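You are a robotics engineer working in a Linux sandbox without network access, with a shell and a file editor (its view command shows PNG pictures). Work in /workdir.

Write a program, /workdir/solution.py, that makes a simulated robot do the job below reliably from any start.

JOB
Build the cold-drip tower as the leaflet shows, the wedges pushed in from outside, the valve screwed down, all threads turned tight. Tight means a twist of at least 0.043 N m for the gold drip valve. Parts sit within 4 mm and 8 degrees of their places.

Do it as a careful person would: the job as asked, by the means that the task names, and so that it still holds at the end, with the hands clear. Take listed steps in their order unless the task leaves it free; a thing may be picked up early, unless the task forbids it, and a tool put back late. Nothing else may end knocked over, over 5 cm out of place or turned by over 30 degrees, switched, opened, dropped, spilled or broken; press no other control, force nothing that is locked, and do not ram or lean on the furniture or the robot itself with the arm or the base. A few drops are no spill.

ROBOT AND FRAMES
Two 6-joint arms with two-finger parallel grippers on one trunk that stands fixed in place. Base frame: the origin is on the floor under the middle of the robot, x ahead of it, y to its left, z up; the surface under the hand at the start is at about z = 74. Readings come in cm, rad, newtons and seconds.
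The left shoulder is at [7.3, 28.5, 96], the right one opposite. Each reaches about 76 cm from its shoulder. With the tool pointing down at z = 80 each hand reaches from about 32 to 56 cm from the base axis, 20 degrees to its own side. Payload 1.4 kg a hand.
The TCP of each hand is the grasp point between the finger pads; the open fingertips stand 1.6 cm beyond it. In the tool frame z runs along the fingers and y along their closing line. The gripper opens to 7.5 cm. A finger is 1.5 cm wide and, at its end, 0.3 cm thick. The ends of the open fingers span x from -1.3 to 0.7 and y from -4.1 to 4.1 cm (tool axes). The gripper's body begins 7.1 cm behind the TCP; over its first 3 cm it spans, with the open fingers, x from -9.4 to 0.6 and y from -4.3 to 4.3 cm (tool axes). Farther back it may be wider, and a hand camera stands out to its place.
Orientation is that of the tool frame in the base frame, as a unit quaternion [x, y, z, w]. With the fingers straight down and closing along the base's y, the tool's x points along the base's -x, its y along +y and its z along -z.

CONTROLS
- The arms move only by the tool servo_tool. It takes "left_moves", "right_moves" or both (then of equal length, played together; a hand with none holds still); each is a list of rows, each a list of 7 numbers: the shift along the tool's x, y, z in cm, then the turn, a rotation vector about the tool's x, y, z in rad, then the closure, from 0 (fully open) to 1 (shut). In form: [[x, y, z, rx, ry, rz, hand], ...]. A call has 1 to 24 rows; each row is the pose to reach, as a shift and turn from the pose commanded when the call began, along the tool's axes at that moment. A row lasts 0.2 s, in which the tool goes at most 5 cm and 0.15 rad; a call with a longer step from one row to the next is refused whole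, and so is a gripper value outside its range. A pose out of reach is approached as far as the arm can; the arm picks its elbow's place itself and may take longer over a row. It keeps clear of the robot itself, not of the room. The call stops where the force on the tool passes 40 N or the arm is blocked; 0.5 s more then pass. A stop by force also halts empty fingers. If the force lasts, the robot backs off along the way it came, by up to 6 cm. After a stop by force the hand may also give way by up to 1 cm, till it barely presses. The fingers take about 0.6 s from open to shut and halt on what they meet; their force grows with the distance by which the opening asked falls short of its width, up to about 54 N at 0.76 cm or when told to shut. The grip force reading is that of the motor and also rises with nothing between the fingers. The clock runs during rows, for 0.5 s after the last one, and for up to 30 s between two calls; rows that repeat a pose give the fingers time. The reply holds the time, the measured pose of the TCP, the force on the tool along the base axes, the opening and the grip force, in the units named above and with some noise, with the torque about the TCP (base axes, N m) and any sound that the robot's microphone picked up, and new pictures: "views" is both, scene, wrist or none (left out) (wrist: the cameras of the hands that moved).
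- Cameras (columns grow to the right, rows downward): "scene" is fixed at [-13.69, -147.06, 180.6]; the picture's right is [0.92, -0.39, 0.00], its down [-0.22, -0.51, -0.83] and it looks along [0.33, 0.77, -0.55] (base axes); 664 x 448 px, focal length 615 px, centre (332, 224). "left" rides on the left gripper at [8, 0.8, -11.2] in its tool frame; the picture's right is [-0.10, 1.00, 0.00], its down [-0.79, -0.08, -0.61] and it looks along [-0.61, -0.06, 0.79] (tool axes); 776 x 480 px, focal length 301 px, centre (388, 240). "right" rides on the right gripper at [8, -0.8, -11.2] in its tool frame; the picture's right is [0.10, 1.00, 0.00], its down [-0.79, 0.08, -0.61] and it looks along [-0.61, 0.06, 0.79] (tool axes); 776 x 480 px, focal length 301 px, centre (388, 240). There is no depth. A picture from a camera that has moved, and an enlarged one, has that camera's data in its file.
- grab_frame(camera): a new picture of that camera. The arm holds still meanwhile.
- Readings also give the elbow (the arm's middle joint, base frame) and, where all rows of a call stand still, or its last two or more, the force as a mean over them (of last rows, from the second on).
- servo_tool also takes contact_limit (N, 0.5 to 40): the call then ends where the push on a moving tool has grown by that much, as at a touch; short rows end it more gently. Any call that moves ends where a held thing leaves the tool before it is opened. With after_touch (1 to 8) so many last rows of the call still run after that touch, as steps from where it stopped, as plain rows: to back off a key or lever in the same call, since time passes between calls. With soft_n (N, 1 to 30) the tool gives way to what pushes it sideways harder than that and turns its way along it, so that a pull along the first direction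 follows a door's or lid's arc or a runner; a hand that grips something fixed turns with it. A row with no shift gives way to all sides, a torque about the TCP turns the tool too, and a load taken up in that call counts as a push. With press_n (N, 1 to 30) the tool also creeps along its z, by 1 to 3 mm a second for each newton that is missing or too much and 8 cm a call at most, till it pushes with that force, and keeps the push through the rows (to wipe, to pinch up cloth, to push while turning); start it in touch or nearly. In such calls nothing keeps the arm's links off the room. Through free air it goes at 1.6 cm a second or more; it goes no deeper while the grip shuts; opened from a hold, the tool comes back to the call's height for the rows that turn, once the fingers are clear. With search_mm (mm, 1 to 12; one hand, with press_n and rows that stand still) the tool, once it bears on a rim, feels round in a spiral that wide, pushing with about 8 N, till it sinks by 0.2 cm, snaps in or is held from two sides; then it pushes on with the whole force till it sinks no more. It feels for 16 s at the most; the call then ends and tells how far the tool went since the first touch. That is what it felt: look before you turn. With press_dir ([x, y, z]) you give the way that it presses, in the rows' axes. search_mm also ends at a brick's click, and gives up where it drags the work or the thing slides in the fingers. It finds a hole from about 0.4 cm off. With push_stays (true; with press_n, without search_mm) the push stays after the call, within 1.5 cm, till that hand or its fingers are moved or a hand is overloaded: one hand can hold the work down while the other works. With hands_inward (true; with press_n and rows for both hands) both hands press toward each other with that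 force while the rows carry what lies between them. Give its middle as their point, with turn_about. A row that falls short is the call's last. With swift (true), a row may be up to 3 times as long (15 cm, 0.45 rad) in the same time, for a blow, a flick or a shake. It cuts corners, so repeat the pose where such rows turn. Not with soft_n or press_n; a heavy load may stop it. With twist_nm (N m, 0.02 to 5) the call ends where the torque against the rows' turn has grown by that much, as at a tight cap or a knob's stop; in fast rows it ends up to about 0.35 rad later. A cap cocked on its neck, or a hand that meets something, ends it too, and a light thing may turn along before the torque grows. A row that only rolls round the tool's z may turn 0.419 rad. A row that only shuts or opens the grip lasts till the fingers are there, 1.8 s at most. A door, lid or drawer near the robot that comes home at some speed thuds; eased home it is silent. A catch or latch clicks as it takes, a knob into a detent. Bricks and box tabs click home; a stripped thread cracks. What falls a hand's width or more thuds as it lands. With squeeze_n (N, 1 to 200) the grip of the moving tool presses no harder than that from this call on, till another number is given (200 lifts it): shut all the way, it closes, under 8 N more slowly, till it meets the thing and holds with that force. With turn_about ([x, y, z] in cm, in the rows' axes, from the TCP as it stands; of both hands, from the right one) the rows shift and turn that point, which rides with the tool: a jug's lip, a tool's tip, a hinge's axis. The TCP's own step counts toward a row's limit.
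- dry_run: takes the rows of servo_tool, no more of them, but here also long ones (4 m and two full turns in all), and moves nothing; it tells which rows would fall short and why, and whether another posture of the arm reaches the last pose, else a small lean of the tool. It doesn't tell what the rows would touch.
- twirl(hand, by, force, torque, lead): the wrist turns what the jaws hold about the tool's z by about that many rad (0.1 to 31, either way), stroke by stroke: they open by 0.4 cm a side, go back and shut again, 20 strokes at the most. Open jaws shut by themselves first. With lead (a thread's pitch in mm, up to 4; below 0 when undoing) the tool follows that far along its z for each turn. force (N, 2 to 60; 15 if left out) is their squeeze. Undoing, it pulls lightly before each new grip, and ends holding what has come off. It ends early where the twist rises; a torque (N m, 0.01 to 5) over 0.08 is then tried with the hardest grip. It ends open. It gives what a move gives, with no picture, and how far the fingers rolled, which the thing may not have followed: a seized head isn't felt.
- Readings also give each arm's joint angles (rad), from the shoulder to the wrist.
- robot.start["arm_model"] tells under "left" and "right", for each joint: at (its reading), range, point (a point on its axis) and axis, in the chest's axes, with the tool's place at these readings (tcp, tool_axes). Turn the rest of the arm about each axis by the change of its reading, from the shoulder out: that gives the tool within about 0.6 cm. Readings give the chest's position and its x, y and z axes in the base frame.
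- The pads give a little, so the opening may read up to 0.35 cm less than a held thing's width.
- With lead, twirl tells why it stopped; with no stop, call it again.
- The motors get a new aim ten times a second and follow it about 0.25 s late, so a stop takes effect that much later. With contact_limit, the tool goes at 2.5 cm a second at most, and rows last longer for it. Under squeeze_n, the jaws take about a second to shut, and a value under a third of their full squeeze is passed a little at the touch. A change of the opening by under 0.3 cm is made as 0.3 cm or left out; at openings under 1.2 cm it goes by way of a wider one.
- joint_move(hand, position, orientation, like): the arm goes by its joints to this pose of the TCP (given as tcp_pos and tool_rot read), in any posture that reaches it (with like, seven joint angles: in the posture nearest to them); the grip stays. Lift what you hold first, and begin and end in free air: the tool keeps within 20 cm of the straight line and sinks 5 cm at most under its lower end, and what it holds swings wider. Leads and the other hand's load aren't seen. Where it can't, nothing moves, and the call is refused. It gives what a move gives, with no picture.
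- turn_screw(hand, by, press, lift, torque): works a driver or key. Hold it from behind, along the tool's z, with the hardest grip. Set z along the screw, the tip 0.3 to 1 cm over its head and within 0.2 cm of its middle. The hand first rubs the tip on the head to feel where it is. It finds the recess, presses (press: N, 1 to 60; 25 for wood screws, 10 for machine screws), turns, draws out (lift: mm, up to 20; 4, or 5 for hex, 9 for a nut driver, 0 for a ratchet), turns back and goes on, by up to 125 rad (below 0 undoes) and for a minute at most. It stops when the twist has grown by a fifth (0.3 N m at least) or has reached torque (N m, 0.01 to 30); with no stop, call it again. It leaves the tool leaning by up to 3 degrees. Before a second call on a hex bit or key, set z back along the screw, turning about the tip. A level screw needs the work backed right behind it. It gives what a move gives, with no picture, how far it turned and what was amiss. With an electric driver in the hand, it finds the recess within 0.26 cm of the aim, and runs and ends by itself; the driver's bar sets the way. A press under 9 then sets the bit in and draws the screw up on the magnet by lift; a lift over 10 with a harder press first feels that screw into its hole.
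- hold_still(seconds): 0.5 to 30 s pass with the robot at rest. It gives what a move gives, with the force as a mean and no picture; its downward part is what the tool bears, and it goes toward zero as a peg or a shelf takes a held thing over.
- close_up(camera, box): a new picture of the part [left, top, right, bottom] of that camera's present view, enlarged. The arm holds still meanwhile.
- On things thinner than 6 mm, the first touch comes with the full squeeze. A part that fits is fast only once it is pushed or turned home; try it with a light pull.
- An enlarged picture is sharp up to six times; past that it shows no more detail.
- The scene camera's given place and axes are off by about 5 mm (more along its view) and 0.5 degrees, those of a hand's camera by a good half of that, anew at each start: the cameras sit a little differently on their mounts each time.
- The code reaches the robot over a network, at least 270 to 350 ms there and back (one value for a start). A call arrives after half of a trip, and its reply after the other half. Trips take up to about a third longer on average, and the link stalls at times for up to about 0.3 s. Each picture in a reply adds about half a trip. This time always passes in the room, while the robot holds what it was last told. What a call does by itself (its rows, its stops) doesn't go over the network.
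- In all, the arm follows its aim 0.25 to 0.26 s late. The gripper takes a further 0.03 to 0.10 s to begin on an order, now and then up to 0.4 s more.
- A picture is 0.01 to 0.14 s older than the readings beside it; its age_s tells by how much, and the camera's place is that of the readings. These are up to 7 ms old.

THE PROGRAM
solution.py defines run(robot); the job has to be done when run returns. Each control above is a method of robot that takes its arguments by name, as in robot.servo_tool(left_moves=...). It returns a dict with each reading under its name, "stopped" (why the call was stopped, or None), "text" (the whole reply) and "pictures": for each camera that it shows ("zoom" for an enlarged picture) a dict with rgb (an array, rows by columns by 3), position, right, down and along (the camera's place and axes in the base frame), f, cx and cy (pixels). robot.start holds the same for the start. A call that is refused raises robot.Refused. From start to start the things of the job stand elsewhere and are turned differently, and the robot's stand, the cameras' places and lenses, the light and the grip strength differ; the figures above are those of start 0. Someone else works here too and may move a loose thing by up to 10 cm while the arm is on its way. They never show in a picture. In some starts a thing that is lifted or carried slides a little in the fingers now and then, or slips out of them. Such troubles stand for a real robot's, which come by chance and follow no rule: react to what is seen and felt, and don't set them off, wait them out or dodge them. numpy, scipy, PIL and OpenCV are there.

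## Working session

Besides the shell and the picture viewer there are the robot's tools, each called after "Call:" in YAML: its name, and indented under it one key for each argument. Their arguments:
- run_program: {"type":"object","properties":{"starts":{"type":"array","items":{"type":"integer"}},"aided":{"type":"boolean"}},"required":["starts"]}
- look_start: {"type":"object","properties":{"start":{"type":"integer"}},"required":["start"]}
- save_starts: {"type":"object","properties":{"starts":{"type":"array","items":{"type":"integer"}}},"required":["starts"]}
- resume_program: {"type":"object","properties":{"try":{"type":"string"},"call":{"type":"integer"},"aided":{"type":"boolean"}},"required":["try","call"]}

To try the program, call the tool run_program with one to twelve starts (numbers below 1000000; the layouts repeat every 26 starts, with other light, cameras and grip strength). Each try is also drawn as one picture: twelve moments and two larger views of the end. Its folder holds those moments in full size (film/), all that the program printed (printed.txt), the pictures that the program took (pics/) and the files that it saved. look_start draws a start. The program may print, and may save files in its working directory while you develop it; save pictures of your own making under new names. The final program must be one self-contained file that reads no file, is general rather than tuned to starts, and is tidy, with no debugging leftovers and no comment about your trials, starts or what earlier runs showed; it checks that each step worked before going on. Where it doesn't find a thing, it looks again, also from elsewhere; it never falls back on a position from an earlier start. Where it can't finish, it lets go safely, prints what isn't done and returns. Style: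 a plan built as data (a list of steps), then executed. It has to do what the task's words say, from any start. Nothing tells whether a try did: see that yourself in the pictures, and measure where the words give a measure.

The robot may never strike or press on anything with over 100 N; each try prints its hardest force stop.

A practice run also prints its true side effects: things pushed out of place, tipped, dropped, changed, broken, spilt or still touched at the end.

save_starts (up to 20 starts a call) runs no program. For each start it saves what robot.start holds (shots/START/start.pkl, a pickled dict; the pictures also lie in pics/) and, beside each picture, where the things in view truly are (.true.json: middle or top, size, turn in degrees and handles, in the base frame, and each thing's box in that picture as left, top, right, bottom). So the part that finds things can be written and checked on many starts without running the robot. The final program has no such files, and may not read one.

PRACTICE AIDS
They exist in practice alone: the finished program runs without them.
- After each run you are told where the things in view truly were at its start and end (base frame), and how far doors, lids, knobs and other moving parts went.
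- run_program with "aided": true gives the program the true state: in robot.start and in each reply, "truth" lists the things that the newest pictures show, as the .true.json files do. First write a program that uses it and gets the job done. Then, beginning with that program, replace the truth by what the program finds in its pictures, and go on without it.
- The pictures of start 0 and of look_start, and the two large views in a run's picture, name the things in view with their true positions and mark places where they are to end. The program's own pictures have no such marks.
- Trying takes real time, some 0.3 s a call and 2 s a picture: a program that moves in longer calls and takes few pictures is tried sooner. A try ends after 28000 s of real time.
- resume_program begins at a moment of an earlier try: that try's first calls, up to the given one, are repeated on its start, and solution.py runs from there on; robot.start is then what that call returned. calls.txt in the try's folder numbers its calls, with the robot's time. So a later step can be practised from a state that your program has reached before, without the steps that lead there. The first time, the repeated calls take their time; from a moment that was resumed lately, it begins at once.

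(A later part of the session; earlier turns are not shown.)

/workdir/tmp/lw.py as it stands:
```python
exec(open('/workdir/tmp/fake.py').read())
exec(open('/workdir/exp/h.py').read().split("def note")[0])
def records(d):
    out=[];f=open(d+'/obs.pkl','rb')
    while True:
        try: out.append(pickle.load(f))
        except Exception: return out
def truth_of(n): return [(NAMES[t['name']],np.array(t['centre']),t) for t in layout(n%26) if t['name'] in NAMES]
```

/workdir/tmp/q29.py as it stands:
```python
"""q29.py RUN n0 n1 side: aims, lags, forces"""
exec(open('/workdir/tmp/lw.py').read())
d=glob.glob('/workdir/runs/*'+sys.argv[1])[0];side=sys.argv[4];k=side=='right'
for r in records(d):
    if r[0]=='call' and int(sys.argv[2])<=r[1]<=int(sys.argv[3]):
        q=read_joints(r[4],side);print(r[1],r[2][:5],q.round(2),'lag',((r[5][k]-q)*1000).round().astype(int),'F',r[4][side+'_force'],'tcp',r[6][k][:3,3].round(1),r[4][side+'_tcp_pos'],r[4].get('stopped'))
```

```bash
cd /workdir && cat src/70_site.py src/72_dragging.py; grep -n -i "basket" runs/045_start48/log.txt | cut -c1-220 | head -40
```

```text
# ---------------------------------------------------------------- choosing where to build

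Standin = namedtuple('Standin', 'name shape')
Rehearsal = namedtuple('Rehearsal', 'cost aside giving')
Rehearsal.__doc__ = "What building at a site costs, the parts to put aside first, and each kind's costs at its seat."
STOPOVER_COST = 2.5
NEAREST_X, SITE_GAP = 19.0, 1.5
HARDEST_FIRST = ('first wedge', 'second wedge', 'short shelf', 'long shelf', 'valve', 'lid')


def room_at(shape, where, things):
    """The gap between a shape at a pose and the nearest of some things."""
    back = inverse(where)
    return min([shape.distance(carry(back @ there, thing.shape.hull)).min() for thing, there in things.items()
                if np.linalg.norm(carry(back @ there, thing.shape.middle) - shape.middle) < shape.radius + thing.shape.radius + 6] + [6.0])


def move_cost(arms, kind, taking, giving):
    """The cost of bringing a part, directly or by way of the table."""
    detour = np.min(taking) + np.min(giving) + STOPOVER_COST if kind != 'upright' else np.inf
    return min(best_move(arms, kind, taking, giving).cost, detour)


def movable(thing):
    """Whether a thing is a part that lies flat on the table and may be put aside."""
    return thing.kind in GRASPS and thing.kind not in ('upright', 'valve') and thing.pose[2, 3] < TABLE + 0.3


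def clearing_costs(world, loose):
    """What it costs to put each movable part aside before the building begins."""
    return {thing: min(np.min([taking_costs(arm, thing, where, obstacles(world, thing)) for arm in world.arms]), 40) + STOPOVER_COST + 1
            for thing, where in loose.items() if movable(thing)}


def remoteness(x, y):
    """How far a spot lies from the middle of the area in which both hands work best."""
    return np.hypot((x - 33) / 6, (y + 6) / 11)


def rehearse(world, site, loose, clearing, limit=np.inf):
    """Goes through the building at a site among the loose things in thought, until the cost passes a limit."""
    aside = [thing for thing in clearing if room_at(SHAPES['base'], site, {thing: loose[thing]}) < SITE_GAP]
    total, poses, rooms, givings = remoteness(*site[:2, 3]) ** 2 + sum(clearing[thing] for thing in aside), {'base': site}, {}, {}
    things = {**{thing: where for thing, where in loose.items() if thing not in aside}, Standin('base', SHAPES['base']): site}
    for name, seat in SEATS.items():
        part = next((thing for thing in things if thing in loose and thing.kind == seat.kind), None)
        things = {thing: where for thing, where in things.items() if thing is not part}
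        rooms[name], poses[name] = (part, things), seat_pose(seat, poses)
        things = {**things, Standin(name, SHAPES[seat.kind]): poses[name]}
    for name in sorted(SEATS, key=lambda name: name not in HARDEST_FIRST):
        part, things = rooms[name]
        giving = givings[SEATS[name].kind] = [giving_costs(arm, SEATS[name], poses, things) for arm in world.arms]
        cost = np.min(giving)
        total += 20 * (cost > TOO_COSTLY)
        if part and cost < TOO_COSTLY:
            early = clearing.get(part, np.inf) + cost
            cost = move_cost(world.arms, part.kind, [taking_costs(arm, part, part.pose, things) for arm in world.arms], giving)
            cost += 4 * (cost > TOO_COSTLY)
            aside += [part] * bool(early < min(cost, 30) - 1)
            cost = min(cost, early)
        total += min(cost, 30)
        if total > limit:
            return Rehearsal(np.inf, aside, givings)
    for name in ('first wedge', 'second wedge'):
        total += min(np.min([clamping_costs(arm, poses[name], rooms[name][1]) for arm in world.arms]), 20)
    return Rehearsal(total + best_stroke(world.arms, poses['valve'], rooms['lid'][1])[0], aside, givings)


def footprint(kind, yaw):
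    """The corners of a thing that rests over the origin, seen from above."""
    return carry(resting(kind, 0, 0, yaw), SHAPES[kind].corners)[:, :2]


def gaps_from(kind, spots, yaw, points):
    """How far, seen from above, a thing that rests at each of some spots is from each of some points."""
    half, axes = np.ptp(footprint(kind, 0.0), axis=0) / 2, turn(Z * yaw)[:2, :2]
    rounding = 0 if KINDS[kind].turns else half[0]
    return np.linalg.norm(np.maximum(np.abs((spots @ axes)[:, None] - points[:, :2] @ axes) - half + rounding, 0), axis=2) - rounding


def unlike_ones(kind, options, apart, turned):
    """The spots and turns of ranked options, best first, without those that are close to a better one."""
    chosen, period = np.zeros((0, 3)), 2 * np.pi / max(KINDS[kind].turns, 1)
    for _, *spot in sorted(options):
        if (np.hypot(np.linalg.norm(chosen[:, :2] - spot[:2], axis=1) / apart, wrap(chosen[:, 2] - spot[2], period) / turned) > 1).all():
            chosen = np.vstack([chosen, spot])
            yield spot


def sites(world, loose):
    """Poses for the base, each unlike those before it; first the handy ones that have room around them and need little clearing."""
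    spots, options = np.mgrid[25:53:1.5, -39:31:1.5].reshape(2, -1).T, []
    for yaw in np.arange(0, 180, 10) * DEG:
        corners = spots[:, None] + footprint('base', yaw)
        ranks = remoteness(*spots.T) + 0.3 * abs(np.cos(yaw)) + 99 * ~(world.within(corners, 0.7) & (corners[..., 0].min(1) > NEAREST_X))
        for thing, where in loose.items():
            points = carry(where, thing.shape.hull)
            gaps = gaps_from('base', spots, yaw, points)
            crowding = 0.3 * np.exp(-np.maximum(gaps - 0.6 * np.minimum(points[:, 2] - TABLE, 8), 0).min(1) / 2.5)
            ranks += np.where(gaps.min(1) < SITE_GAP, 0.8 if movable(thing) else 99, crowding)
        options += [(rank, *spot, yaw) for rank, spot in zip(ranks, spots) if rank < 99]
    return (flat_pose(*site) for site in unlike_ones('base', options, 4.0, 0.3))


def stopovers(world, kind, things):
    """Free seats among some things, on the part of the table that things were seen on; first the handy and roomy ones."""
    if kind == 'upright':
        return [Seat('the rack', kind, (), slot, SEATS['first upright'].gates) for slot in world.free_rack_slots()]
    spots, options = np.mgrid[25:62:1.5, -54:55:1.5].reshape(2, -1).T, []
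    points = np.unique(np.vstack([carry(where, thing.shape.hull)[:, :2] for thing, where in things.items()]).round(1), axis=0)
    for yaw in np.arange(0, 360 / (KINDS[kind].turns or 24), 15) * DEG:
        inner = spots[world.within(spots[:, None] + footprint(kind, yaw), -0.5)]
        gaps = gaps_from(kind, inner, yaw, points).min(1)
        ranks = np.hypot(inner[:, 0] - 37, np.abs(inner[:, 1]) - 15) + 12 * np.maximum(3 - gaps, 0)
        options += [(rank, *spot, yaw) for rank, spot, gap in zip(ranks, inner, gaps) if gap > 1]
    return (on_table(kind, *spot) for spot in unlike_ones(kind, options, *((5.0, 0.5) if len(options) > 300 else (2.5, 0.3))))


# ---------------------------------------------------------------- drawing in what cannot be taken

OUT_OF_REACH = 10.0
TIP = both_fingers([(0.65, 0.276, 1.6), (-0.42, 0.276, 1.6)], 0.0)
Rake = namedtuple('Rake', 'point setbacks touch push')
Rake.__doc__ = """A point of a part, how far behind it a corner of the shut fingers may be set, how far behind it that touches,
and the push that keeps it in a hollow."""
RAKES = {'lid': Rake((0, 0, 1.9), (0.1,), 0.1, 5.0), 'collar': Rake((0, 0, 2.05), (0.0,), 0.0, 3.0),
         'dish': Rake((0, 0, 1.65), (0.0,), 0.0, 4.0), 'wedge': Rake((-0.8, 0, 0.45), (1.6, 2.0, 2.5, 3.0), 1.0, 0.0),
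         'spreader': Rake((0, 0, 0.75), (1.3, 1.8, 2.3), 1.0, 0.0), **dict.fromkeys(SHELVES, Rake((0, 0, 0.6), (-0.9,), -1.6, 0.0))}


def least_taking_cost(world, thing, where, things):
    return min(taking_costs(arm, thing, where, things).min() for arm in world.arms)


@lru_cache
def corner_down():
    """Tool poses whose lowest point, a square corner of the shut fingers, is at the origin."""
    heading, tilt, roll = np.random.default_rng(2).uniform(-np.pi, np.pi, (3, 24000))
    angles = np.column_stack([heading, (165 - 57 * np.abs(np.sin(tilt))) * DEG, 80 * np.sin(roll) * DEG])
    tools = np.tile(np.eye(4), (len(angles), 1, 1))
    tools[:, :3, :3] = Rotation.from_euler('ZYZ', angles).as_matrix()
    corners = TIP @ tools[:, :3, :3].swapaxes(1, 2)
    tools[:, :3, 3] = -corners[range(len(angles)), corners[..., 2].argmin(1)]
    return tools


def free_shifts(world, thing):
    """Straight ways along the table that are free for a thing."""
    things, start = obstacles(world, thing, *world.all('rest') * (thing.kind in SHELVES)), thing.pose
    least = min(room_at(thing.shape, start, things) - 0.1, 1.0)
    for angle in np.arange(24) * 15 * DEG:
        for distance in np.arange(1, 11):
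            shift = distance * turn(Z * angle) @ X
            if room_at(thing.shape, shifted(start, shift), things) < least or not world.within(thing.corners + shift, 1.0):
                break
            if distance in (3, 5, 7, 10):
                yield shift


def drawn(thing, shift):
    """Where a thing comes to lie after a shift; a shelf that leans on the rest's end tips level if it is pushed up onto it."""
    where = shifted(thing.pose, shift)
    uphill = lean_of(where) > 0.1 and shift @ unit(where[:3, 2] * (1, 1, 0)) < -1.9
    return about(thing.middle + shift, uphill * swing(where[:3, 2], Z)) @ where


def raking_poses(arm, thing, things, start, way):
    """Tool poses with which an arm can draw a corner of its fingers along a way from a start, and the strain of each."""
    tools = pose(start) @ corner_down()
    tools = tools[arm.margin(arm.solve(tools)) > 0][:1200]
    joints = arm.solve(np.stack([tools, backed(tools, STANDOFF), pose(way / 2) @ tools, pose(way) @ tools], 1))
    margin, room = arm.margin(joints).min(1), np.full(len(tools), -1.0)
    usable = margin > 0
    if usable.any():
        usable[usable] = Space(arm, {thing: thing.pose}, 0.0).clearance(joints[usable, 0]) > 0.4
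    if usable.any():
        room[usable] = Space(arm, things, 0.0).clearance(joints[usable], 2.5, wary=True).reshape(usable.sum(), -1).min(1)
    return tools, strain_of(arm, tools, room, margin)


def plan_drag(world, thing, most_strain):
    """The arm, the tool's pose and the shift of the best way to drag a thing toward where it can be taken, if there is one."""
    things, rake, best = obstacles(world, thing), RAKES[thing.kind], (9 * TOO_COSTLY,)
    shifts = [(least_taking_cost(world, thing, drawn(thing, 0.7 * shift), {}) + np.linalg.norm(shift) / 10
               + least_taking_cost(world, thing, drawn(thing, shift), things), shift) for shift in free_shifts(world, thing)]
    for (cost, shift), setback, arm in itertools.product(sorted(shifts, key=lambda option: option[0]), rake.setbacks, world.arms):
        if cost + 2 * setback < best[0]:
            way = shift + unit(shift) * (setback - rake.touch)
            tools, strains = raking_poses(arm, thing, things, carry(thing.pose, rake.point) - setback * unit(shift), way)
            options = [(cost + strain + 2 * (setback + tool[2, 2]), arm, tool, way) for tool, strain in zip(tools, strains) if strain < most_strain]
            best = min([best] + options, key=lambda option: option[0])
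    return best[1:]


def find_along(world, camera, thing, way):
    """Finds a thing that may have stayed behind anywhere on its way to its believed place."""
    view = world.picture(camera, np.vstack([thing.surroundings(), thing.surroundings() - way]))
    spread = resting_doubt(thing.kind, thing.pose, 1.2, 0.5)
    fits = [world.fit(view, thing.shape, start, spread, thing)[0]
            for share in np.linspace(0, 1, 5) for start in readings(thing.kind, shifted(thing.pose, -share * way))]
    found = max(fits, key=lambda fit: fit.support * fit.share).pose
    thing.local = found if thing.kind in SHELVES else resting(thing.kind, *carry(found, thing.shape.middle)[:2], yaw_of(found))
    thing.loosen(spread / 4)
    sight(world, camera, thing)


def drag(thing, arm, tool, shift):
    """Sets the shut fingers' end into a hollow of a thing, or behind it, and pulls it along the table."""
    reach_for(arm, thing, Grasp(inverse(thing.pose) @ tool, 0.0, 0.0), 0.0)
    start = arm.pose
    try:
        arm.bear_down(RAKES[thing.kind].push)
        arm.glide(shifted(arm.pose, shift), 2.0, free=False)
    finally:
        arm.bear_down(0.0)
    way = difference(arm.pose, start)[:3] * (1, 1, 0)
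    thing.local = shifted(thing.local, way)
    arm.glide(shifted(arm.pose, 3 * Z), 3.0, free=False)
    back_away(arm, least=7)
    arm.grip(FULL_OPENING)
    find_along(arm.world, arm.camera, thing, way)


def draw_in(world, thing, things, most_strain=1.5 * TOO_COSTLY):
    """Drags a low part until a hand can take it from among some things; tells whether it was dragged."""
    drags = 0
    while drags < 4 and thing.kind in RAKES and least_taking_cost(world, thing, thing.pose, things) > OUT_OF_REACH / (2 if drags else 1):
        way = plan_drag(world, thing, most_strain)
        if not way:
            break
        drag(thing, *way)
        drags += 1
    return drags > 0
2:  51   21.8   searched scene [ -38. -176.  200.] missing ['leaflet', 'base', 'long shelf', 'short shelf', 'rack', 'upright', 'stand', 'blue glass', 'dish', 'lid', 'rest', 'valve', 'wedge', 'collar', 'spreader', 'basket
35: 232  354.9 PICK basket right cost 15.95 tilt 64 [ 81.37 -17.29  76.35]
40: 248  390.2 TROUBLE the fingers missed the basket
41: 251  398.6 PICK basket right cost 19.16 tilt 64 [ 81.39 -17.27  76.35]
189: 792 1297.1 STEP basket
190: 792 1297.1 TROUBLE no hand can bring the basket to its place
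191: 794 1302.5 TROUBLE no hand can bring the basket to its place
192: 794 1302.5 TROUBLE no hand can bring the basket to its place
193: 794 1302.5 TROUBLE no hand can bring the basket to its place
194: 794 1302.5 TROUBLE no hand can bring the basket to its place
195: 794 1302.5 TROUBLE no hand can bring the basket to its place
196: 794 1302.5 TROUBLE no hand can bring the basket to its place
197: 795 1305.9 SNAP basket cpu 284
```

```bash
cd /workdir && sed -n '24,56p' runs/045_start48/log.txt | cut -c1-220; grep -n -A12 "PICK basket" runs/043_start22/log.txt | cut -c1-200 | head -30; python3 tmp/q29.py 045_start48 232 262 right | cut -c1-200
```

```text
 205  309.8   steer r tool z6.76 [-2.1  0.9 -0.5] [1 8 7] x0.4 F [-5.1, -3.9, 1.8] w 3.04 r:upr98 r:rac92 r:bas94 r:lon92 r:res86 r:wed90 r:rac- r:spr97 r:spr96
 207  313.3   steer r tool z4.38 [-0.7  2.6 -1. ] [5 2 5] x1.0 F [-4.9, -4.1, 2.7] w 3.04  r:spr89
 209  316.1   steer r tool z4.32 [-0.4  0.6 -0.5] [-5  0  1] x0.2 F [-4.8, -3.3, 2.3] w 3.04  r:spr91
 211  319.4   steer r tool z2.44 [-0.5  0.  -0.7] [-2  3  3] x0.4 F [-4.5, -4.5, 2.6] w 3.04  r:spr82
 214  325.0   held [ 1.45  0.07  0.15 -4.39  6.98  0.  ] w 1.45
 214  325.0 PLACE the table
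 221  336.1   cams [[48.0, -42.0, 86.0]]
 223  341.1   steer r spreader z1.96 [ 0.4 -0.1  0.4] [  5 -11  10] x0.2 F [-8.7, 3.1, 1.5] w 1.45  r:spr87 r:spr79 r:sta94 r:bas85 r:lid76 r:spr75 r:spr78
 225  344.2   steer r spreader z0.88 [-1.3 -1.  -1.8] [3 1 3] x0.9 F [0.8, 0.8, 2.9] w 1.45  r:spr77
 229  349.9   DROP spreader False gate 0.3 out 0.28 [-1.4 -1.1]  r:spr87 r:spr88
 232  354.9   check [-1.5 -1.  -2.   0.7  0.4  5.2]  r:spr94
 232  354.9 PICK basket right cost 15.95 tilt 64 [ 81.37 -17.29  76.35]
 240  375.5   steer r tool z6.99 [0.8 0.5 0.7] [-2 -6  1] x0.2 F [-13.8, -2.8, 2.7] w 7.13  r:bas67 r:bas66
 242  379.0   steer r tool z5.70 [ 1.2 -0.5  1.1] [ 0 -2  2] x0.5 F [-15.7, -3.2, 2.5] w 7.13  r:bas87
 244  382.2   steer r tool z4.41 [ 2.  -0.4  4.3] [ 1 -8 -1] x2.7 F [-18.0, -2.4, 4.1] w 7.13  r:bas91
 246  385.2   steer r tool z4.80 [ 1.  -0.2  0.4] [ 2 -4  1] x0.6 F [-13.2, -1.0, 2.8] w 7.13  r:bas88
 248  390.2 TROUBLE the fingers missed the basket
 251  398.6 PICK basket right cost 19.16 tilt 64 [ 81.39 -17.27  76.35]
 257  415.1   steer r tool z7.10 [ 2.2 -1.1 -1.4] [ 1 -1 -2] x0.4 F [-13.5, -2.0, 2.6] w 7.15  r:bas59 r:bas54
 259  418.8   steer r tool z5.54 [3.8 0.1 1.2] [ 2 -3 -2] x1.5 F [-17.5, -1.5, 3.4] w 7.15  r:bas56
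 261  422.1   steer r tool z5.51 [1.3 0.4 1.5] [ 3 -1  1] x0.6 F [-9.5, -2.0, 2.6] w 7.15  r:bas62
 261  422.1 TROUBLE the right arm cannot reach there
 264  430.4 PICK base left cost 0.46 tilt 30 [52.12  4.61 74.99]
 273  450.1   steer l tool z6.80 [ 0.9  1.4 -0.7] [2 2 3] x0.3 F [-6.8, 1.9, 2.2] w 3.45 l:lon85 l:upr87 l:upr71 l:res96 l:rac93 l:bas75 l:sta- l:bas92 l:bas90
 275  453.7   steer l tool z4.34 [ 0.1 -0.4 -0.3] [1 2 1] x0.2 F [-7.2, 2.4, 2.0] w 3.45  l:bas91
 277  457.0   steer l tool z2.46 [-0.7  0.5 -0.6] [2 5 2] x0.4 F [-7.4, 2.3, 1.3] w 3.45  l:bas79
 281  464.9   held [ 0.81 -0.32  0.21 -1.68  5.3  -2.39] w 2.64
 281  464.9 PLACE the table
 288  472.9   cams [[41.0, 12.0, 89.0]]
 290  481.2   steer l base z1.89 [ 0.3 -0.8  1.1] [-3  4  1] x0.3 F [0.5, -0.2, 0.3] w 2.64 81 l:bas79 l:sta56 l:dis- l:col- l:val- l:spr68 l:lid- l:bas82 l:bas88
 292  484.2   steer l base z0.73 [ 0.3 -0.8 -0.3] [-7 -2  0] x0.2 F [0.9, 0.8, 0.6] w 2.64  l:bas87
 294  487.0   DROP base True gate 0.3 out 0.2 [ 0.7 -0.8]  l:bas84
 298  494.2   check [-0.2 -1.1 -1.5  2.9 -0.2 -3.2]  l:bas89
37: 149  262.6 PICK basket right cost 15.02 tilt 64 [ 79.5  -17.07  76.35]
38- 155  276.0 TROUBLE the valve has been moved
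39- 171  288.5   searched right [ 50. -23.  83.] missing ['valve'] unsure []
40- 187  288.5   searched scene [  3.  -5. 217.] missing ['valve'] unsure []
41- 205  322.3   searched scene [  3.  -5. 217.] missing ['valve'] unsure [('valve', [49.0, -34.0])]
42- 214  336.7   searched left [ 22.  46. 106.] missing ['valve'] unsure [('valve', [49.0, -34.0])]
43- 216  347.1   searched right [ 23. -46. 106.] missing [] unsure []
44: 216  347.1 PICK basket right cost 15.83 tilt 64 [ 79.56 -17.06  76.35]
45- 224  368.4   steer r tool z6.73 [3.8 0.1 3.1] [3 3 2] x0.8 F [-13.3, -2.8, 3.5] w 7.11 :dis79 r:wed96 r:col90 r:lid81 r:sta96 r:spr77 r:val76 r:bas65 r:bas51
46- 226  372.1   steer r tool z5.64 [ 0.8 -0.5  1.7] [4 0 2] x0.7 F [-16.9, -1.8, 3.0] w 7.11  r:bas81
47- 228  375.4   steer r tool z4.33 [2.3 0.1 5. ] [-2 -9  1] x3.2 F [-17.9, -2.7, 3.6] w 7.11  r:bas88
48- 230  378.2   steer r tool z5.69 [-3.3 -0.6 -8.6] [-4 14  0] x5.3 F [-14.2, -1.4, 3.6] w 7.11  r:bas70
49- 232  381.0   steer r tool z5.65 [-2.6 -0.7 -8.2] [-3 13 -1] x5.1 F [12.2, 3.8, -2.7] w 7.11  r:bas82
50- 234  383.8   steer r tool z4.55 [ 0.5 -0.   2.8] [ 1 -3  0] x1.7 F [2.2, 0.9, 2.3] w 7.11  r:bas91
51- 239  393.8   held [ -8.88   0.18  -0.49   0.62 -23.13   1.3 ] w 5.17
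52- 239  393.8 PLACE the table
53- 246  402.6   cams [[45.0, -24.0, 79.0]]
54- 248  408.4   steer r basket z1.88 [ 1.8 -0.9  1.2] [-4 -5 -9] x0.6 F [-0.3, -0.9, 2.6] w 5.17  r:bas92 r:bas94 r:sta86 r:lid77 r:spr85 r:bas89 r:bas93
55- 250  411.5   steer r basket z0.80 [ 0.1 -0.  -1. ] [-5 -1 -2] x0.5 F [-6.7, -2.1, 4.0] w 5.17  r:bas92
56- 252  414.3   DROP basket True gate 0.3 out -0.09 [1.8 0.3]  r:bas86
--
194: 762 1192.2 PICK basket right cost 0.65 tilt 30 [ 60.95 -23.95  76.32]
195- 772 1211.9   steer r tool z9.78 [1.8 2.3 1.4] [ 1 -4  3] x0.5 F [-11.4, 0.2, 0.5] w 7.11  r:sta91 r:lid86 r:spr90 r:bas68 r:bas69
196- 774 1215.4   steer r tool z7.36 [ 0.9 -0.5  1.3] [-8 -1  0] x0.5 F [-11.5, -0.6, -0.1] w 7.11  r:bas71
197- 776 1218.6   steer r tool z5.62 [ 0.2 -0.3 -0.4] [ 1  5 -3] x0.3 F [-11.9, -0.2, 1.4] w 7.11  r:bas73
198- 779 1224.3   held [0.28 0.19 0.38 0.89 9.62 0.8 ] w 5.47
199- 779 1224.3 PLACE basket
200- 791 1244.3   cams [[38.0, -17.0, 103.0], [23.0, 15.0, 93.0]]
201- 794 1248.7   steer r basket z17.33 [ 0.  -0.4  0.1] [ -4 -15 -26] x0.3 F [-6.3, -2.6, -1.1] w 5.47 :wed89 r:bre77 r:bas67 l:bre67 l:bas93 r:bre78 r:bas69 l:bre67 l:bas94
202- 797 1252.5   steer r basket z15.90 [0.7 1.6 1.4] [ 0 -5  0] x0.7 F [8.5, 3.2, 2.2] w 5.47  r:bre94 r:bas67 l:bre57 l:bas87
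233 servo [-0.27  0.84 -0.17 -1.24 -0.    0.02] lag [ -5 -19   3  10   8   8] F [4.7, -1.0, -1.2] tcp [ 58.6 -44.1  79.9] [57.77, -44.67, 80.4] None
234 servo [ 0.03  0.13  0.21 -1.49  0.06 -0.07] lag [ 10 -23  18 -15  12 -11] F [4.8, -0.9, 1.8] tcp [ 57.4 -27.3 104.9] [56.48, -27.18, 106.0] None
235 servo [ 0.17  1.   -0.2  -1.95  0.01  0.01] lag [ 10  31 -27 -24 -12  10] F [-9.8, -2.6, 2.2] tcp [ 71.8 -19.1  82.2] [70.84, -18.8, 83.26] None
239 servo [ 0.17  1.13 -0.42 -1.86  0.01  0.  ] lag [  9  32 -24  10 -14  -9] F [-13.8, -2.8, 2.7] tcp [ 74.5 -18.5  80.9] [73.55, -18.28, 82.08] None
241 servo [ 0.17  1.28 -0.67 -1.77  0.    0.01] lag [  9  36 -32  17 -12  16] F [-15.7, -3.2, 2.5] tcp [ 77.  -18.   79.7] [75.98, -17.73, 80.79] None
243 servo [ 0.17  1.46 -1.   -1.62  0.01  0.01] lag [ -7  34 -27  16  14  14] F [-18.0, -2.4, 4.1] tcp [ 79.  -17.7  78.8] [78.09, -17.81, 79.84] None
245 servo [ 0.17  1.46 -1.01 -1.61  0.    0.01] lag [ -4  22 -24   2 -15   8] F [-13.2, -1.0, 2.8] tcp [ 79.  -17.7  78.9] [78.22, -17.85, 80.28] None
247 servo [ 0.17  1.46 -1.01 -1.61  0.    0.01] lag [ -5  20 -15   4  -8   8] F [-11.9, -1.6, 2.1] tcp [ 79.  -17.6  78.8] [78.22, -17.85, 80.27] None
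248 servo [ 0.17  1.46 -1.01 -1.61  0.    0.01] lag [ -4  20 -17   4  -8   8] F [-5.6, -0.5, 1.9] tcp [ 79.  -17.6  78.8] [78.22, -17.82, 80.28] None
249 servo [ 0.17  1.46 -1.01 -1.61  0.    0.01] lag [ -4  20 -17   4  -8   8] F [-4.6, -0.4, 2.0] tcp [ 79.  -17.6  78.8] [78.22, -17.82, 80.28] None
250 servo [ 0.17  1.18 -0.51 -1.84 -0.    0.01] lag [ -4 -45  25 -20  -6   9] F [14.3, 3.0, -4.0] tcp [ 75.6 -18.2  80.4] [74.68, -18.43, 81.75] None
251 servo [ 0.17  1.   -0.21 -1.95  0.01  0.01] lag [ -5 -40  17 -15  12  12] F [10.4, 2.0, -4.6] tcp [ 71.9 -18.7  82.1] [70.99, -18.85, 83.37] None
252 servo [ 0.17  1.   -0.21 -1.96  0.01  0.01] lag [ -3 -25  10 -11   8  10] F [7.1, 1.9, -2.7] tcp [ 71.9 -18.8  82. ] [71.04, -18.88, 83.38] None
256 servo [ 0.17  1.17 -0.5  -1.82  0.01  0.01] lag [ -7  35 -30  18  10 -14] F [-13.5, -2.0, 2.6] tcp [ 75.4 -18.3  81.1] [74.49, -18.36, 82.3] None
258 servo [ 0.17  1.35 -0.81 -1.69  0.01  0.01] lag [ -9  38 -39  22   8  -9] F [-17.5, -1.5, 3.4] tcp [ 77.9 -17.8  79.5] [77.07, -17.95, 80.79] None
260 servo [ 0.17  1.37 -0.86 -1.67  0.    0.01] lag [ -5  26 -11   3 -14  -7] F [-9.5, -2.0, 2.6] tcp [ 78.3 -17.8  79.5] [77.47, -18.01, 80.83] None
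262 servo [ 0.17  1.37 -0.86 -1.67  0.    0.01] lag [ -5  26 -11   3 -14  -9] F [-8.4, -1.7, 2.0] tcp [ 78.3 -17.8  79.5] [77.47, -18.01, 80.84] None
```

```bash
cd /workdir && cat src/45_arm.py
```

```text
# ---------------------------------------------------------------- an arm

FULL_OPENING = 7.5
WEIGHTS = {'base': 2.6, 'upright': 0.65, 'carafe': 0.6, 'short shelf': 0.5, 'long shelf': 0.55, 'brewing glass': 0.45, 'blue glass': 0.5}
FINGER_BACK = np.array([(0.65, 0.276, 1.6), (0.65, 0.759, -1.125), (0.65, 2.3, -4.8), (0.65, 2.3, -7.0)])
FINGER_PAD = np.array([(0.65, 0, 1.6), (-0.42, 0, 1.6), (-1.44, 0, 0.58), (-4.54, 0, -4.35)])


def both_fingers(points, opening):
    """Points of the finger on the tool's +y side, given from its pad, and their twins on the other."""
    points = np.array(points, float)
    points[..., 1] += opening / 2
    twins = points.copy()
    twins[..., 1] *= -1
    return np.concatenate([points, twins])


def balls(radius, xs, ys, zs):
    return [(x, y, z, radius) for x in xs for y in ys for z in zs]


def finger_balls():
    """Balls that fill a finger; those of the tip, which is steered by sight, may come closer to things."""
    result = []
    for z in (1.38, 0.7, 0.0, -0.8, -1.7, -2.7, -3.9, -5.9):
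        radius = max(np.interp(-z, -FINGER_BACK[:, 2], FINGER_BACK[:, 1]) / 2, 0.22)
        far = np.interp(-z, (-1.6, -0.6, 3.8, 5.1), (-0.45, -1.5, -5.5, -9.9))
        spared = np.interp(z, (-1.5, 0.7), (0, 0.4))
        result += balls(radius - spared, np.linspace(far + radius, 0.65 - radius, 2 + int(-far / (1 + radius))), [radius], [z])
    return np.array(result + balls(1.5, np.linspace(-8.4, -2.4, 4), [1.5], [-5.9]))


FINGER_BALLS = finger_balls()
PALM_BALLS = np.array(balls(1.2, np.linspace(-8.5, -0.5, 5), np.linspace(-3.6, 3.6, 5), [-7.4])
                      + balls(3.1, [-4.4], [0], np.linspace(-10.5, -18.5, 5)) + balls(1.5, [-8.3], [0], [-9.5])
                      + balls(0.7, np.linspace(-1, 6.5, 8), [0], [-12.3])
                      + balls(2.0, [8.4], [0], [-12.0]))
LINK_BALLS = {1: np.array(balls(4.2, [0], [0], np.linspace(0, 26.4, 6))),
              2: np.array(balls(3.8, np.linspace(4, 24.5, 6), [0], [6.0])),
              3: np.array(balls(3.6, [0], [0], [-3.0]) + balls(2.2, [4.8], [0], [-3.4]) + balls(2.0, [5.2, 8.1], [-1.2, 1.2], [-8.6, -6.1]))}


class Tool(Node):
    """The tool's frame.  The true joint angles differ from the read ones by an offset, by sag under the hand's weight,
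    by play on the side the motor pulls to, and by a slack and a drift that fade over small and over large moves."""
    MEANS = np.array([[0] * 6, [0, 0, 0, 1e-3, 0, 0], [2.7e-3, 1e-3, 1e-3, 1e-3, 2.5e-3, 2.5e-3], [0] * 6, [0] * 6], float)
    DEVIATIONS = np.array([[0.02, 0.03, 0.03, 0.06, 0.04, 0.06], [1e-6, 3e-4, 3e-4, 8e-4, 1e-3, 1e-3], [1e-3] * 6,
                           [1.5e-3, 1.5e-3, 1.5e-3, 2.5e-3, 2.5e-3, 2.5e-3], [1.5e-3] * 6])

    def __init__(self, belief, shoulder, reading):
        super().__init__(belief, shoulder, None, np.diag(self.DEVIATIONS.ravel() ** 2))
        self.errors, self.reading = self.MEANS.copy(), reading
        self.read(reading, np.zeros(6))

    @staticmethod
    def levers(joints, point=(-3.5, 0, -9.0)):
        """The lever about each joint of a weight at a point of the tool (the hand's own if left out), for rows of joint angles."""
        frames = chain(joints)
        arms = (frames[:, 6] @ (*point, 1))[:, None, :3] - frames[:, :6, :3, 3]
        return -cross(frames[:, range(6), :3, AXES].swapaxes(0, 1), arms)[..., 2]

    def read(self, reading, lag):
        moves = np.abs(reading - self.reading)
        kept = np.exp([-moves / 0.03 - 0.003, np.full(6, -moves.sum() / 1.5)])
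        fading = slice(self.part.stop - 12, self.part.stop)
        slope = np.eye(len(self.belief.covariance))[fading] * kept.reshape(12, 1)
        self.belief.replace(fading, slope, np.diag(((1 - kept ** 2) * self.DEVIATIONS[3:] ** 2).ravel()))
        self.errors[3:] *= kept
        self.reading, self.side = reading, np.tanh(lag / 0.004)
        self.causes = np.array([np.ones(6), self.levers(reading)[0], -self.side, np.ones(6), np.ones(6)])
        self.correct(np.zeros(30))

    def unsettle(self, angle):
        """Allows for more drift in the joints than usual."""
        drift = slice(self.part.stop - 6, self.part.stop)
        self.belief.covariance[drift, drift] += angle ** 2 * np.eye(6)

    def start_over(self):
        """Forgets what was learnt about the joints and the shoulder."""
        self.belief.replace(self.part, np.zeros((30, len(self.belief.covariance))), np.diag(self.DEVIATIONS.ravel() ** 2))
        self.correct((self.MEANS - self.errors).ravel())
        self.parent.loosen(doubt(1.0, 0.01))

    def correct(self, step):
        self.errors += step.reshape(5, 6)
        self.joints = self.reading + (self.errors * self.causes).sum(0)
        self.frames = chain(self.joints)[0]
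        self.local = self.frames[6]

    def own_slope(self, point):
        return np.tile(jacobian(self.outer @ self.frames, point), 5) * self.causes.ravel()

    def readings_for(self, joints):
        """What the motors will read at these true joint angles, play aside."""
        return joints - self.errors[0] - self.errors[1] * self.levers(joints) - self.errors[4]


class Arm:
    """One arm with its hand and camera.  It is steered by joint angles, with friction made up for."""
    ROW_TIME, MOST_ROWS = 0.2, 24
    SCATTER = 0.002
    DRAG = np.array([(-6, -3, -9, -11.5, -12.5, -12), (6, -4, 3, 11.5, 12.5, 12)]) * 1e-3
    DRAG_PER_LEVER = np.array([0, 0.55, 0.35, 0.4, 0.5, 0]) * 1e-3
    STIFFNESS = np.array([8000, 8000, 8000, 1000, 1000, 1000])

    def __init__(self, world, side, start):
        self.world, self.side = world, side
        self.outward = 1 if side == 'left' else -1
        belief, reading = world.belief, read_joints(start, side)
        shoulder = Node(belief, None, pose((6, 30 * self.outward, 96)), np.diag(np.array([1.5, 0.6, 0.5, 0.01, 0.02, 0.005]) ** 2))
        self.nominal_shoulder = shoulder.pose
        self.tool = Tool(belief, shoulder, reading)
        self.nominal_mount = inverse(shoulder.pose @ chain(reading)[0, 6]) @ camera_pose(start['pictures'][side])
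        self.camera = Camera(side, start['pictures'][side], belief, self.tool, self.nominal_mount, doubt(0.35, 0.004))
        self.aim, self.opening, self.closure = reading, start[side + '_width'], 0.0
        self.drag, self.snags, self.push, self.twist = self.DRAG.copy(), [], 0.0, 0.0
        self.held, self.hold, self.gripped, self.taken_at, self.slipped = None, None, 0.0, None, False

    @property
    def pose(self):
        return self.tool.pose

    @property
    def joints(self):
        return self.tool.joints

    def friction(self, reading):
        """How far each joint trails its aim on the way down and on the way up, with what the hand holds or pushes down."""
        band = self.drag + np.outer((-1, 1), self.DRAG_PER_LEVER * np.abs(Tool.levers(reading)[0]))
        if self.held:
            band -= WEIGHTS.get(self.held.kind, 0.2) * Tool.levers(reading, carry(self.held.local, self.held.shape.middle)) / self.STIFFNESS
        return band + self.push * Tool.levers(reading, PAD) / self.STIFFNESS

    def resting_aim(self):
        """An aim at which the joints stay where they are."""
        band = self.friction(self.tool.reading)
        return self.tool.reading + np.clip(self.aim - self.tool.reading, *(0.65 * band + 0.35 * band.mean(0)))

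    def read(self, reply):
        reading = read_joints(reply, self.side)
        self.tool.read(reading, self.aim - reading)
        self.opening, self.twist = reply[self.side + '_width'], reply[self.side + '_torque'][2]

    def read_picture(self, picture):
        """The camera's place in a picture tells the present readings."""
        reading = joints_for(inverse(self.nominal_shoulder) @ camera_pose(picture) @ inverse(self.nominal_mount))
        self.tool.read(reading, self.aim - reading)

    def solve(self, tools):
        """True joint angles for tool poses in the room."""
        return joints_for(inverse(self.tool.outer) @ tools)

    def margin(self, joints):
        """How far rows of joint angles stay from the joints' limits and from a stretched elbow."""
        readings = self.tool.readings_for(np.nan_to_num(joints).reshape(-1, 6)).reshape(joints.shape)
        margin = np.minimum(np.minimum(readings - LOWEST, HIGHEST - readings).min(-1), (joints[..., 2] + 1.1) / 2)
        return np.nan_to_num(margin, nan=-1.0)

    def balls(self, joints, opening=None, load=None):
        """Centres, for each row of joint angles, and radii of balls that cover the load, the hand and the links."""
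        frames = self.tool.outer @ chain(joints)
        hand = np.vstack([both_fingers(FINGER_BALLS, self.opening if opening is None else opening), PALM_BALLS])
        if load is not None:
            hand = np.vstack([np.pad(load, ((0, 0), (0, 1))), hand])
        groups = {6: hand, **LINK_BALLS}
        centres = [group[:, :3] @ frames[:, i, :3, :3].swapaxes(1, 2) + frames[:, i, None, :3, 3] for i, group in groups.items()]
        return np.hstack(centres), np.concatenate([group[:, 3] for group in groups.values()])

    def resync(self):
        """Makes the commanded pose the read one."""
        self.aim = self.tool.reading
        here = self.nominal_shoulder @ chain(self.aim)[0, 6]
        try:
            self.world.call('joint_move', hand=self.side, position=here[:3, 3].tolist(),
                            orientation=Rotation.from_matrix(here[:3, :3]).as_quat().tolist())
        except self.world.robot.Refused:
            pass

    def send(self, aims, **options):
        """Commands rows of motor angles."""
        aims = np.vstack([self.aim, np.clip(aims, LOWEST + 0.004, HIGHEST - 0.004)])
        counts = np.ceil(row_lengths(aims, 4.8, 0.145) + 1e-9).astype(int)
        aims = np.vstack([np.linspace(a, b, n + 1)[1:] for a, b, n in zip(aims, aims[1:], counts)])
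        for batch in np.array_split(aims, int(np.ceil(len(aims) / self.MOST_ROWS))):
            moves = inverse(chain(self.aim)[0, 6]) @ chain(batch)[:, 6]
            rows = [[*move[:3, 3].tolist(), *turn_of(move[:3, :3]).tolist(), self.closure] for move in moves]
            self.aim = batch[-1]
            reply = self.world.call('servo_tool', **{self.side + '_moves': rows}, **options)
            lag = self.aim - self.tool.reading
            strain = np.abs(lag - np.clip(lag, *self.friction(self.tool.reading))).max()
            for arm in self.world.arms if reply['stopped'] else [self] * int(strain > 0.055):
                arm.resync()
            if self.held and ('left the tool' in str(reply['stopped']) or self.has_lost_hold()):
                self.slip()
            if reply['stopped'] or strain > 0.18:
                raise Trouble(f"the {self.side} arm was stopped: {reply['stopped'] or 'it was held back'}")

    def take(self, thing, grasp):
        self.held, self.hold, self.gripped, self.taken_at, self.slipped = thing, grasp, self.opening, self.pose, False

    def has_lost_hold(self):
        return self.opening < 0.8 * self.gripped - 0.3

    def slip(self):
        self.slipped = True
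        raise Trouble(f'the {self.held.kind} has slipped')

    def release(self, opening):
        self.held, self.slipped = None, False
        self.grip(opening)

    def follow(self, path, free=True):
        """Moves through rows of true joint angles; in free air it learns the joints' friction from the move.

        A lag that is the same both ways is no friction: it means that the commanded pose is not the believed one."""
        if np.isnan(path).any():
            raise Trouble(f'the {self.side} arm cannot reach there')
        tool, before = self.tool, self.tool.reading
        readings = tool.readings_for(np.vstack([tool.joints, path]))
        readings = readings[1:] - readings[0] + before
        aims, turning_point, way, resting = [], before, np.zeros(6), self.resting_aim()
        for row, (reading, ahead) in enumerate(zip([before, *readings], [readings[min(3, len(path) - 1)], *readings])):
            moved = ahead - turning_point
            going = (np.abs(moved) > 0.001) | (moved * way > 0)
            way, turning_point = np.where(going, np.sign(moved), way), np.where(going, reading, turning_point)
            friction = self.friction(reading)
            pull = tool.errors[2] * (way - tool.side) + np.where(way > 0, friction[1], friction[0])
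            aims.append(np.where(way == 0, resting, reading + pull + (friction.mean(0) - pull) * max(0.45 - 0.15 * row, 0)))
        self.send(aims + aims[-1:] * 2)
        if free:
            stuck = (tool.reading - before) * way < 0.001 + tool.errors[2] * (1 - way * tool.side)
            surprise = np.clip(self.aim - tool.reading + stuck * way * 0.003 - friction, -0.012, 0.012)
            self.drag = np.clip(self.drag + 0.3 * surprise * [way < 0, way > 0], self.DRAG - 0.012, self.DRAG + 0.012)
            if np.abs((self.drag - self.DRAG).mean(0)).max() > 0.0085:
                self.drag = self.DRAG.copy()
                self.resync()

    def swing_to(self, joints):
        """Moves along a straight line in joint space, easing in and out."""
        length = row_lengths(np.linspace(self.joints, joints, 9), 3.6, 0.11).max() * 8
        for goal in np.linspace(self.joints, joints, int(length / 17) + 2)[1:]:
            self.follow(self.joints + eased(length / (int(length / 17) + 1)) * (goal - self.joints), free=False)

    def line(self, start, goal, shares):
        """Joint angles at these shares of the straight way between two tool poses."""
        step = difference(goal, start)
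        return self.solve(np.array([nudged(start, step * share) for share in np.ravel(shares)]))

    def glide(self, goal, speed=4.0, free=True):
        """Moves the tool along a straight line, in pieces of which each makes up for the error of the last."""
        start, step = self.pose, difference(goal, self.pose)
        length = max(np.linalg.norm(step[:3]), 25 * np.linalg.norm(step[3:]))
        if self.margin(self.line(start, goal, np.linspace(0.1, 1, 10))).min() < -0.12:
            raise Trouble(f'the {self.side} arm cannot reach there')
        pieces = int(length / 7) + 1
        for share in np.arange(1, pieces + 1) / pieces:
            self.follow(self.line(self.pose, nudged(start, step * share), eased(length / pieces / speed / self.ROW_TIME)), free)

    def circle(self, centre, angle, rise=0.0, free=True):
        """Swings the tool about the upright through a point, as far as the arm can; tells by what angle."""
        start, shares = self.pose, eased(abs(angle) / 0.125).ravel()
        path = self.solve(np.array([shifted(about(centre, Z * angle * share) @ start, rise * min(4 * share, 1) * Z) for share in shares]))
        count = max(np.cumprod(self.margin(path) > 0.01).sum(), 1)
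        self.follow(path[:count], free)
        return angle * shares[count - 1]

    def bear_down(self, force):
        """From now on the hand pushes down with this force on what it grips."""
        self.push = force
        self.send(np.linspace(self.aim, self.resting_aim(), 5)[1:])

    def jog(self, step, free=True):
        """Turns the joints by small angles."""
        count = 4 + int(np.abs(step).max() / 0.015)
        self.follow(self.joints + np.arange(1, count + 1)[:, None] / count * step, free)

    def trim(self, error, point, weights, free=True):
        """Makes a small nudge about a point with those joints whose scatter harms it least, as the weights judge an error."""
        slope, error = weights @ jacobian(self.tool.outer @ self.tool.frames, point), weights @ error
        room = self.tool.reading - np.array([LOWEST, HIGHEST]) + (self.friction(self.tool.reading) - [[0.004], [-0.004]])
        slopes = slope * SUBSETS[:, None]
        steps = np.linalg.solve(slopes.swapaxes(1, 2) @ slopes + 50 * np.eye(6), slopes.swapaxes(1, 2) @ error[:, None])[..., 0]
        steps = np.clip(np.sign(steps) * np.maximum(np.abs(steps), 0.0025) * SUBSETS, np.minimum(-room[0], 0), np.maximum(-room[1], 0))
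        costs = ((steps @ slope.T - error) ** 2).sum(1) + (slopes ** 2).sum((1, 2)) * self.SCATTER ** 2
        self.jog(steps[costs.argmin()], free)

    def grip(self, opening, squeeze=None):
        """Sets the fingers' opening; with a squeeze, they shut until they hold with that force."""
        self.closure = 1.0 if squeeze else float(np.clip(1 - opening / FULL_OPENING, 0, 1))
        self.send([self.resting_aim()] * (7 if squeeze else 4), **({'squeeze_n': squeeze} if squeeze else {}))


SUBSETS = np.array(list(itertools.product((0, 1), repeat=6)))[1:]


def row_lengths(joints, shift, angle):
    """The steps between rows of joint angles, as multiples of an allowed shift or turn of the tool."""
    tools = chain(joints)[:, 6]
    shifts = np.linalg.norm(np.diff(tools[:, :3, 3], axis=0), axis=1)
    cosines = ((tools[1:, :3, :3] * tools[:-1, :3, :3]).sum((1, 2)) - 1) / 2
    return np.maximum(shifts / shift, np.arccos(np.clip(cosines, -1, 1)) / angle)


def eased(rows):
    """Shares of a way that takes about that many rows at full speed, as a column."""
    count = int(np.ceil(rows)) + 2
    speeds = np.minimum(np.minimum(np.arange(1, count + 1), np.arange(count, 0, -1)), 3)
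    return (np.cumsum(speeds) / speeds.sum())[:, None]
```

```bash
cd /workdir && cat tmp/ov.py | head -30; python3 - <<'E'
import pickle
f=open('/workdir/runs/045_start48/obs.pkl','rb')
while True:
    try: r=pickle.load(f)
    except Exception as e: break
    if r[0]=='call' and 243<=r[1]<=251: print(r[1],r[2],r[3],r[4]['right_width'],r[4]['right_finger_force'])
E
python3 tmp/ov.py 045_start48 244 246 255 257; grep -n "basket" src/20_shapes.py
```

```text
"""ov.py RUN n1 n2 ... : overlays of the fits made on the pictures of these calls (green seen, red not, yellow out of sight)"""
exec(open('/workdir/tmp/lw.py').read())
FILES={}
def pic_of(d,n):
    F=FILES[d,n];return json.load(open(F[:-3]+'json')),np.array(Image.open(F).convert('RGB'))
def views_of(d):
    V={}
    for r in records(d):
        if r[0]=='view': V[r[1]]=dict(cam=r[2],mask=r[3],balls=r[4],obs=[])
        if r[0]=='obs': V[r[1]]['obs'].append(r[2:])
    F=sorted(glob.glob(d+'/pics/*.png'),key=lambda f:int(os.path.basename(f).split('_')[0]));FILES.update({(d,n):f for n,f in zip(sorted(V)[::-1],F[::-1])})
    return V
def make_view(d,n,v,o=None):
    p,im=pic_of(d,n);view=View({**p,'rgb':im},o[2] if o else np.eye(4));view.mask=cv2.imdecode(v['mask'],0);view.balls=v['balls'].astype(float)
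    if o: view.solids=[(SHAPES[k],T.astype(float)) for k,T in o[6]]
    return view
def overlay(d,n,v,width=520):
    view=make_view(d,n,v);im=view.rgb.astype(float);im=(np.clip(im/np.percentile(im,99.5),0,1)**.7*255).astype(np.uint8);s=width/im.shape[1];im=cv2.resize(im,None,fx=s,fy=s,interpolation=cv2.INTER_AREA)
    for o in {o[0]+str(np.round(o[3][:2,3]/3)):o for o in v['obs']}.values():
        view=make_view(d,n,v,o);T=o[4][0];P=view.project(carry(T,view.edges(SHAPES[o[0]],T,gap=6/s)[0]))[0]
        for u in P: cv2.circle(im,tuple((((u+.5)*s-.5)*16).astype(int).tolist()),12,{True:(0,255,0),False:(255,0,0),None:(255,255,0)}[o[1]],-1,cv2.LINE_AA,4)
    cv2.putText(im,'%d %s '%(n,v['cam'])+' '.join('%s%d'%(o[0][:3],o[4][2]*100) for o in v['obs'][:5]),(3,12),0,.42,(255,255,0),1,cv2.LINE_AA);return im
if __name__=='__main__':
    d=glob.glob('/workdir/runs/*'+sys.argv[1])[0];V=views_of(d);N=[min(V,key=lambda k:abs(k-int(n))) for n in sys.argv[2:]]
    sheet([overlay(d,n,V[n],776 if len(N)<3 else 600 if len(N)<5 else 480) for n in N],2 if len(N)<5 else 3)
243 servo_tool {} 7.13 0.2
245 servo_tool {} 7.13 0.0
247 servo_tool {'squeeze_n': 25} 1.12 0.1
248 servo_tool {} 7.15 0.1
249 servo_tool {} 7.15 0.1
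250 servo_tool {} 7.15 0.1
251 servo_tool {} 7.15 0.0
199:    'basket': turned([(0, 0), (1.6, 0), (1.6, 2.8), (2.2, 2.8), (2.45, 3.1), (2.45, 3.84), (2.8, 3.84), (2.8, 4.7), (2.76, 4.7),
```

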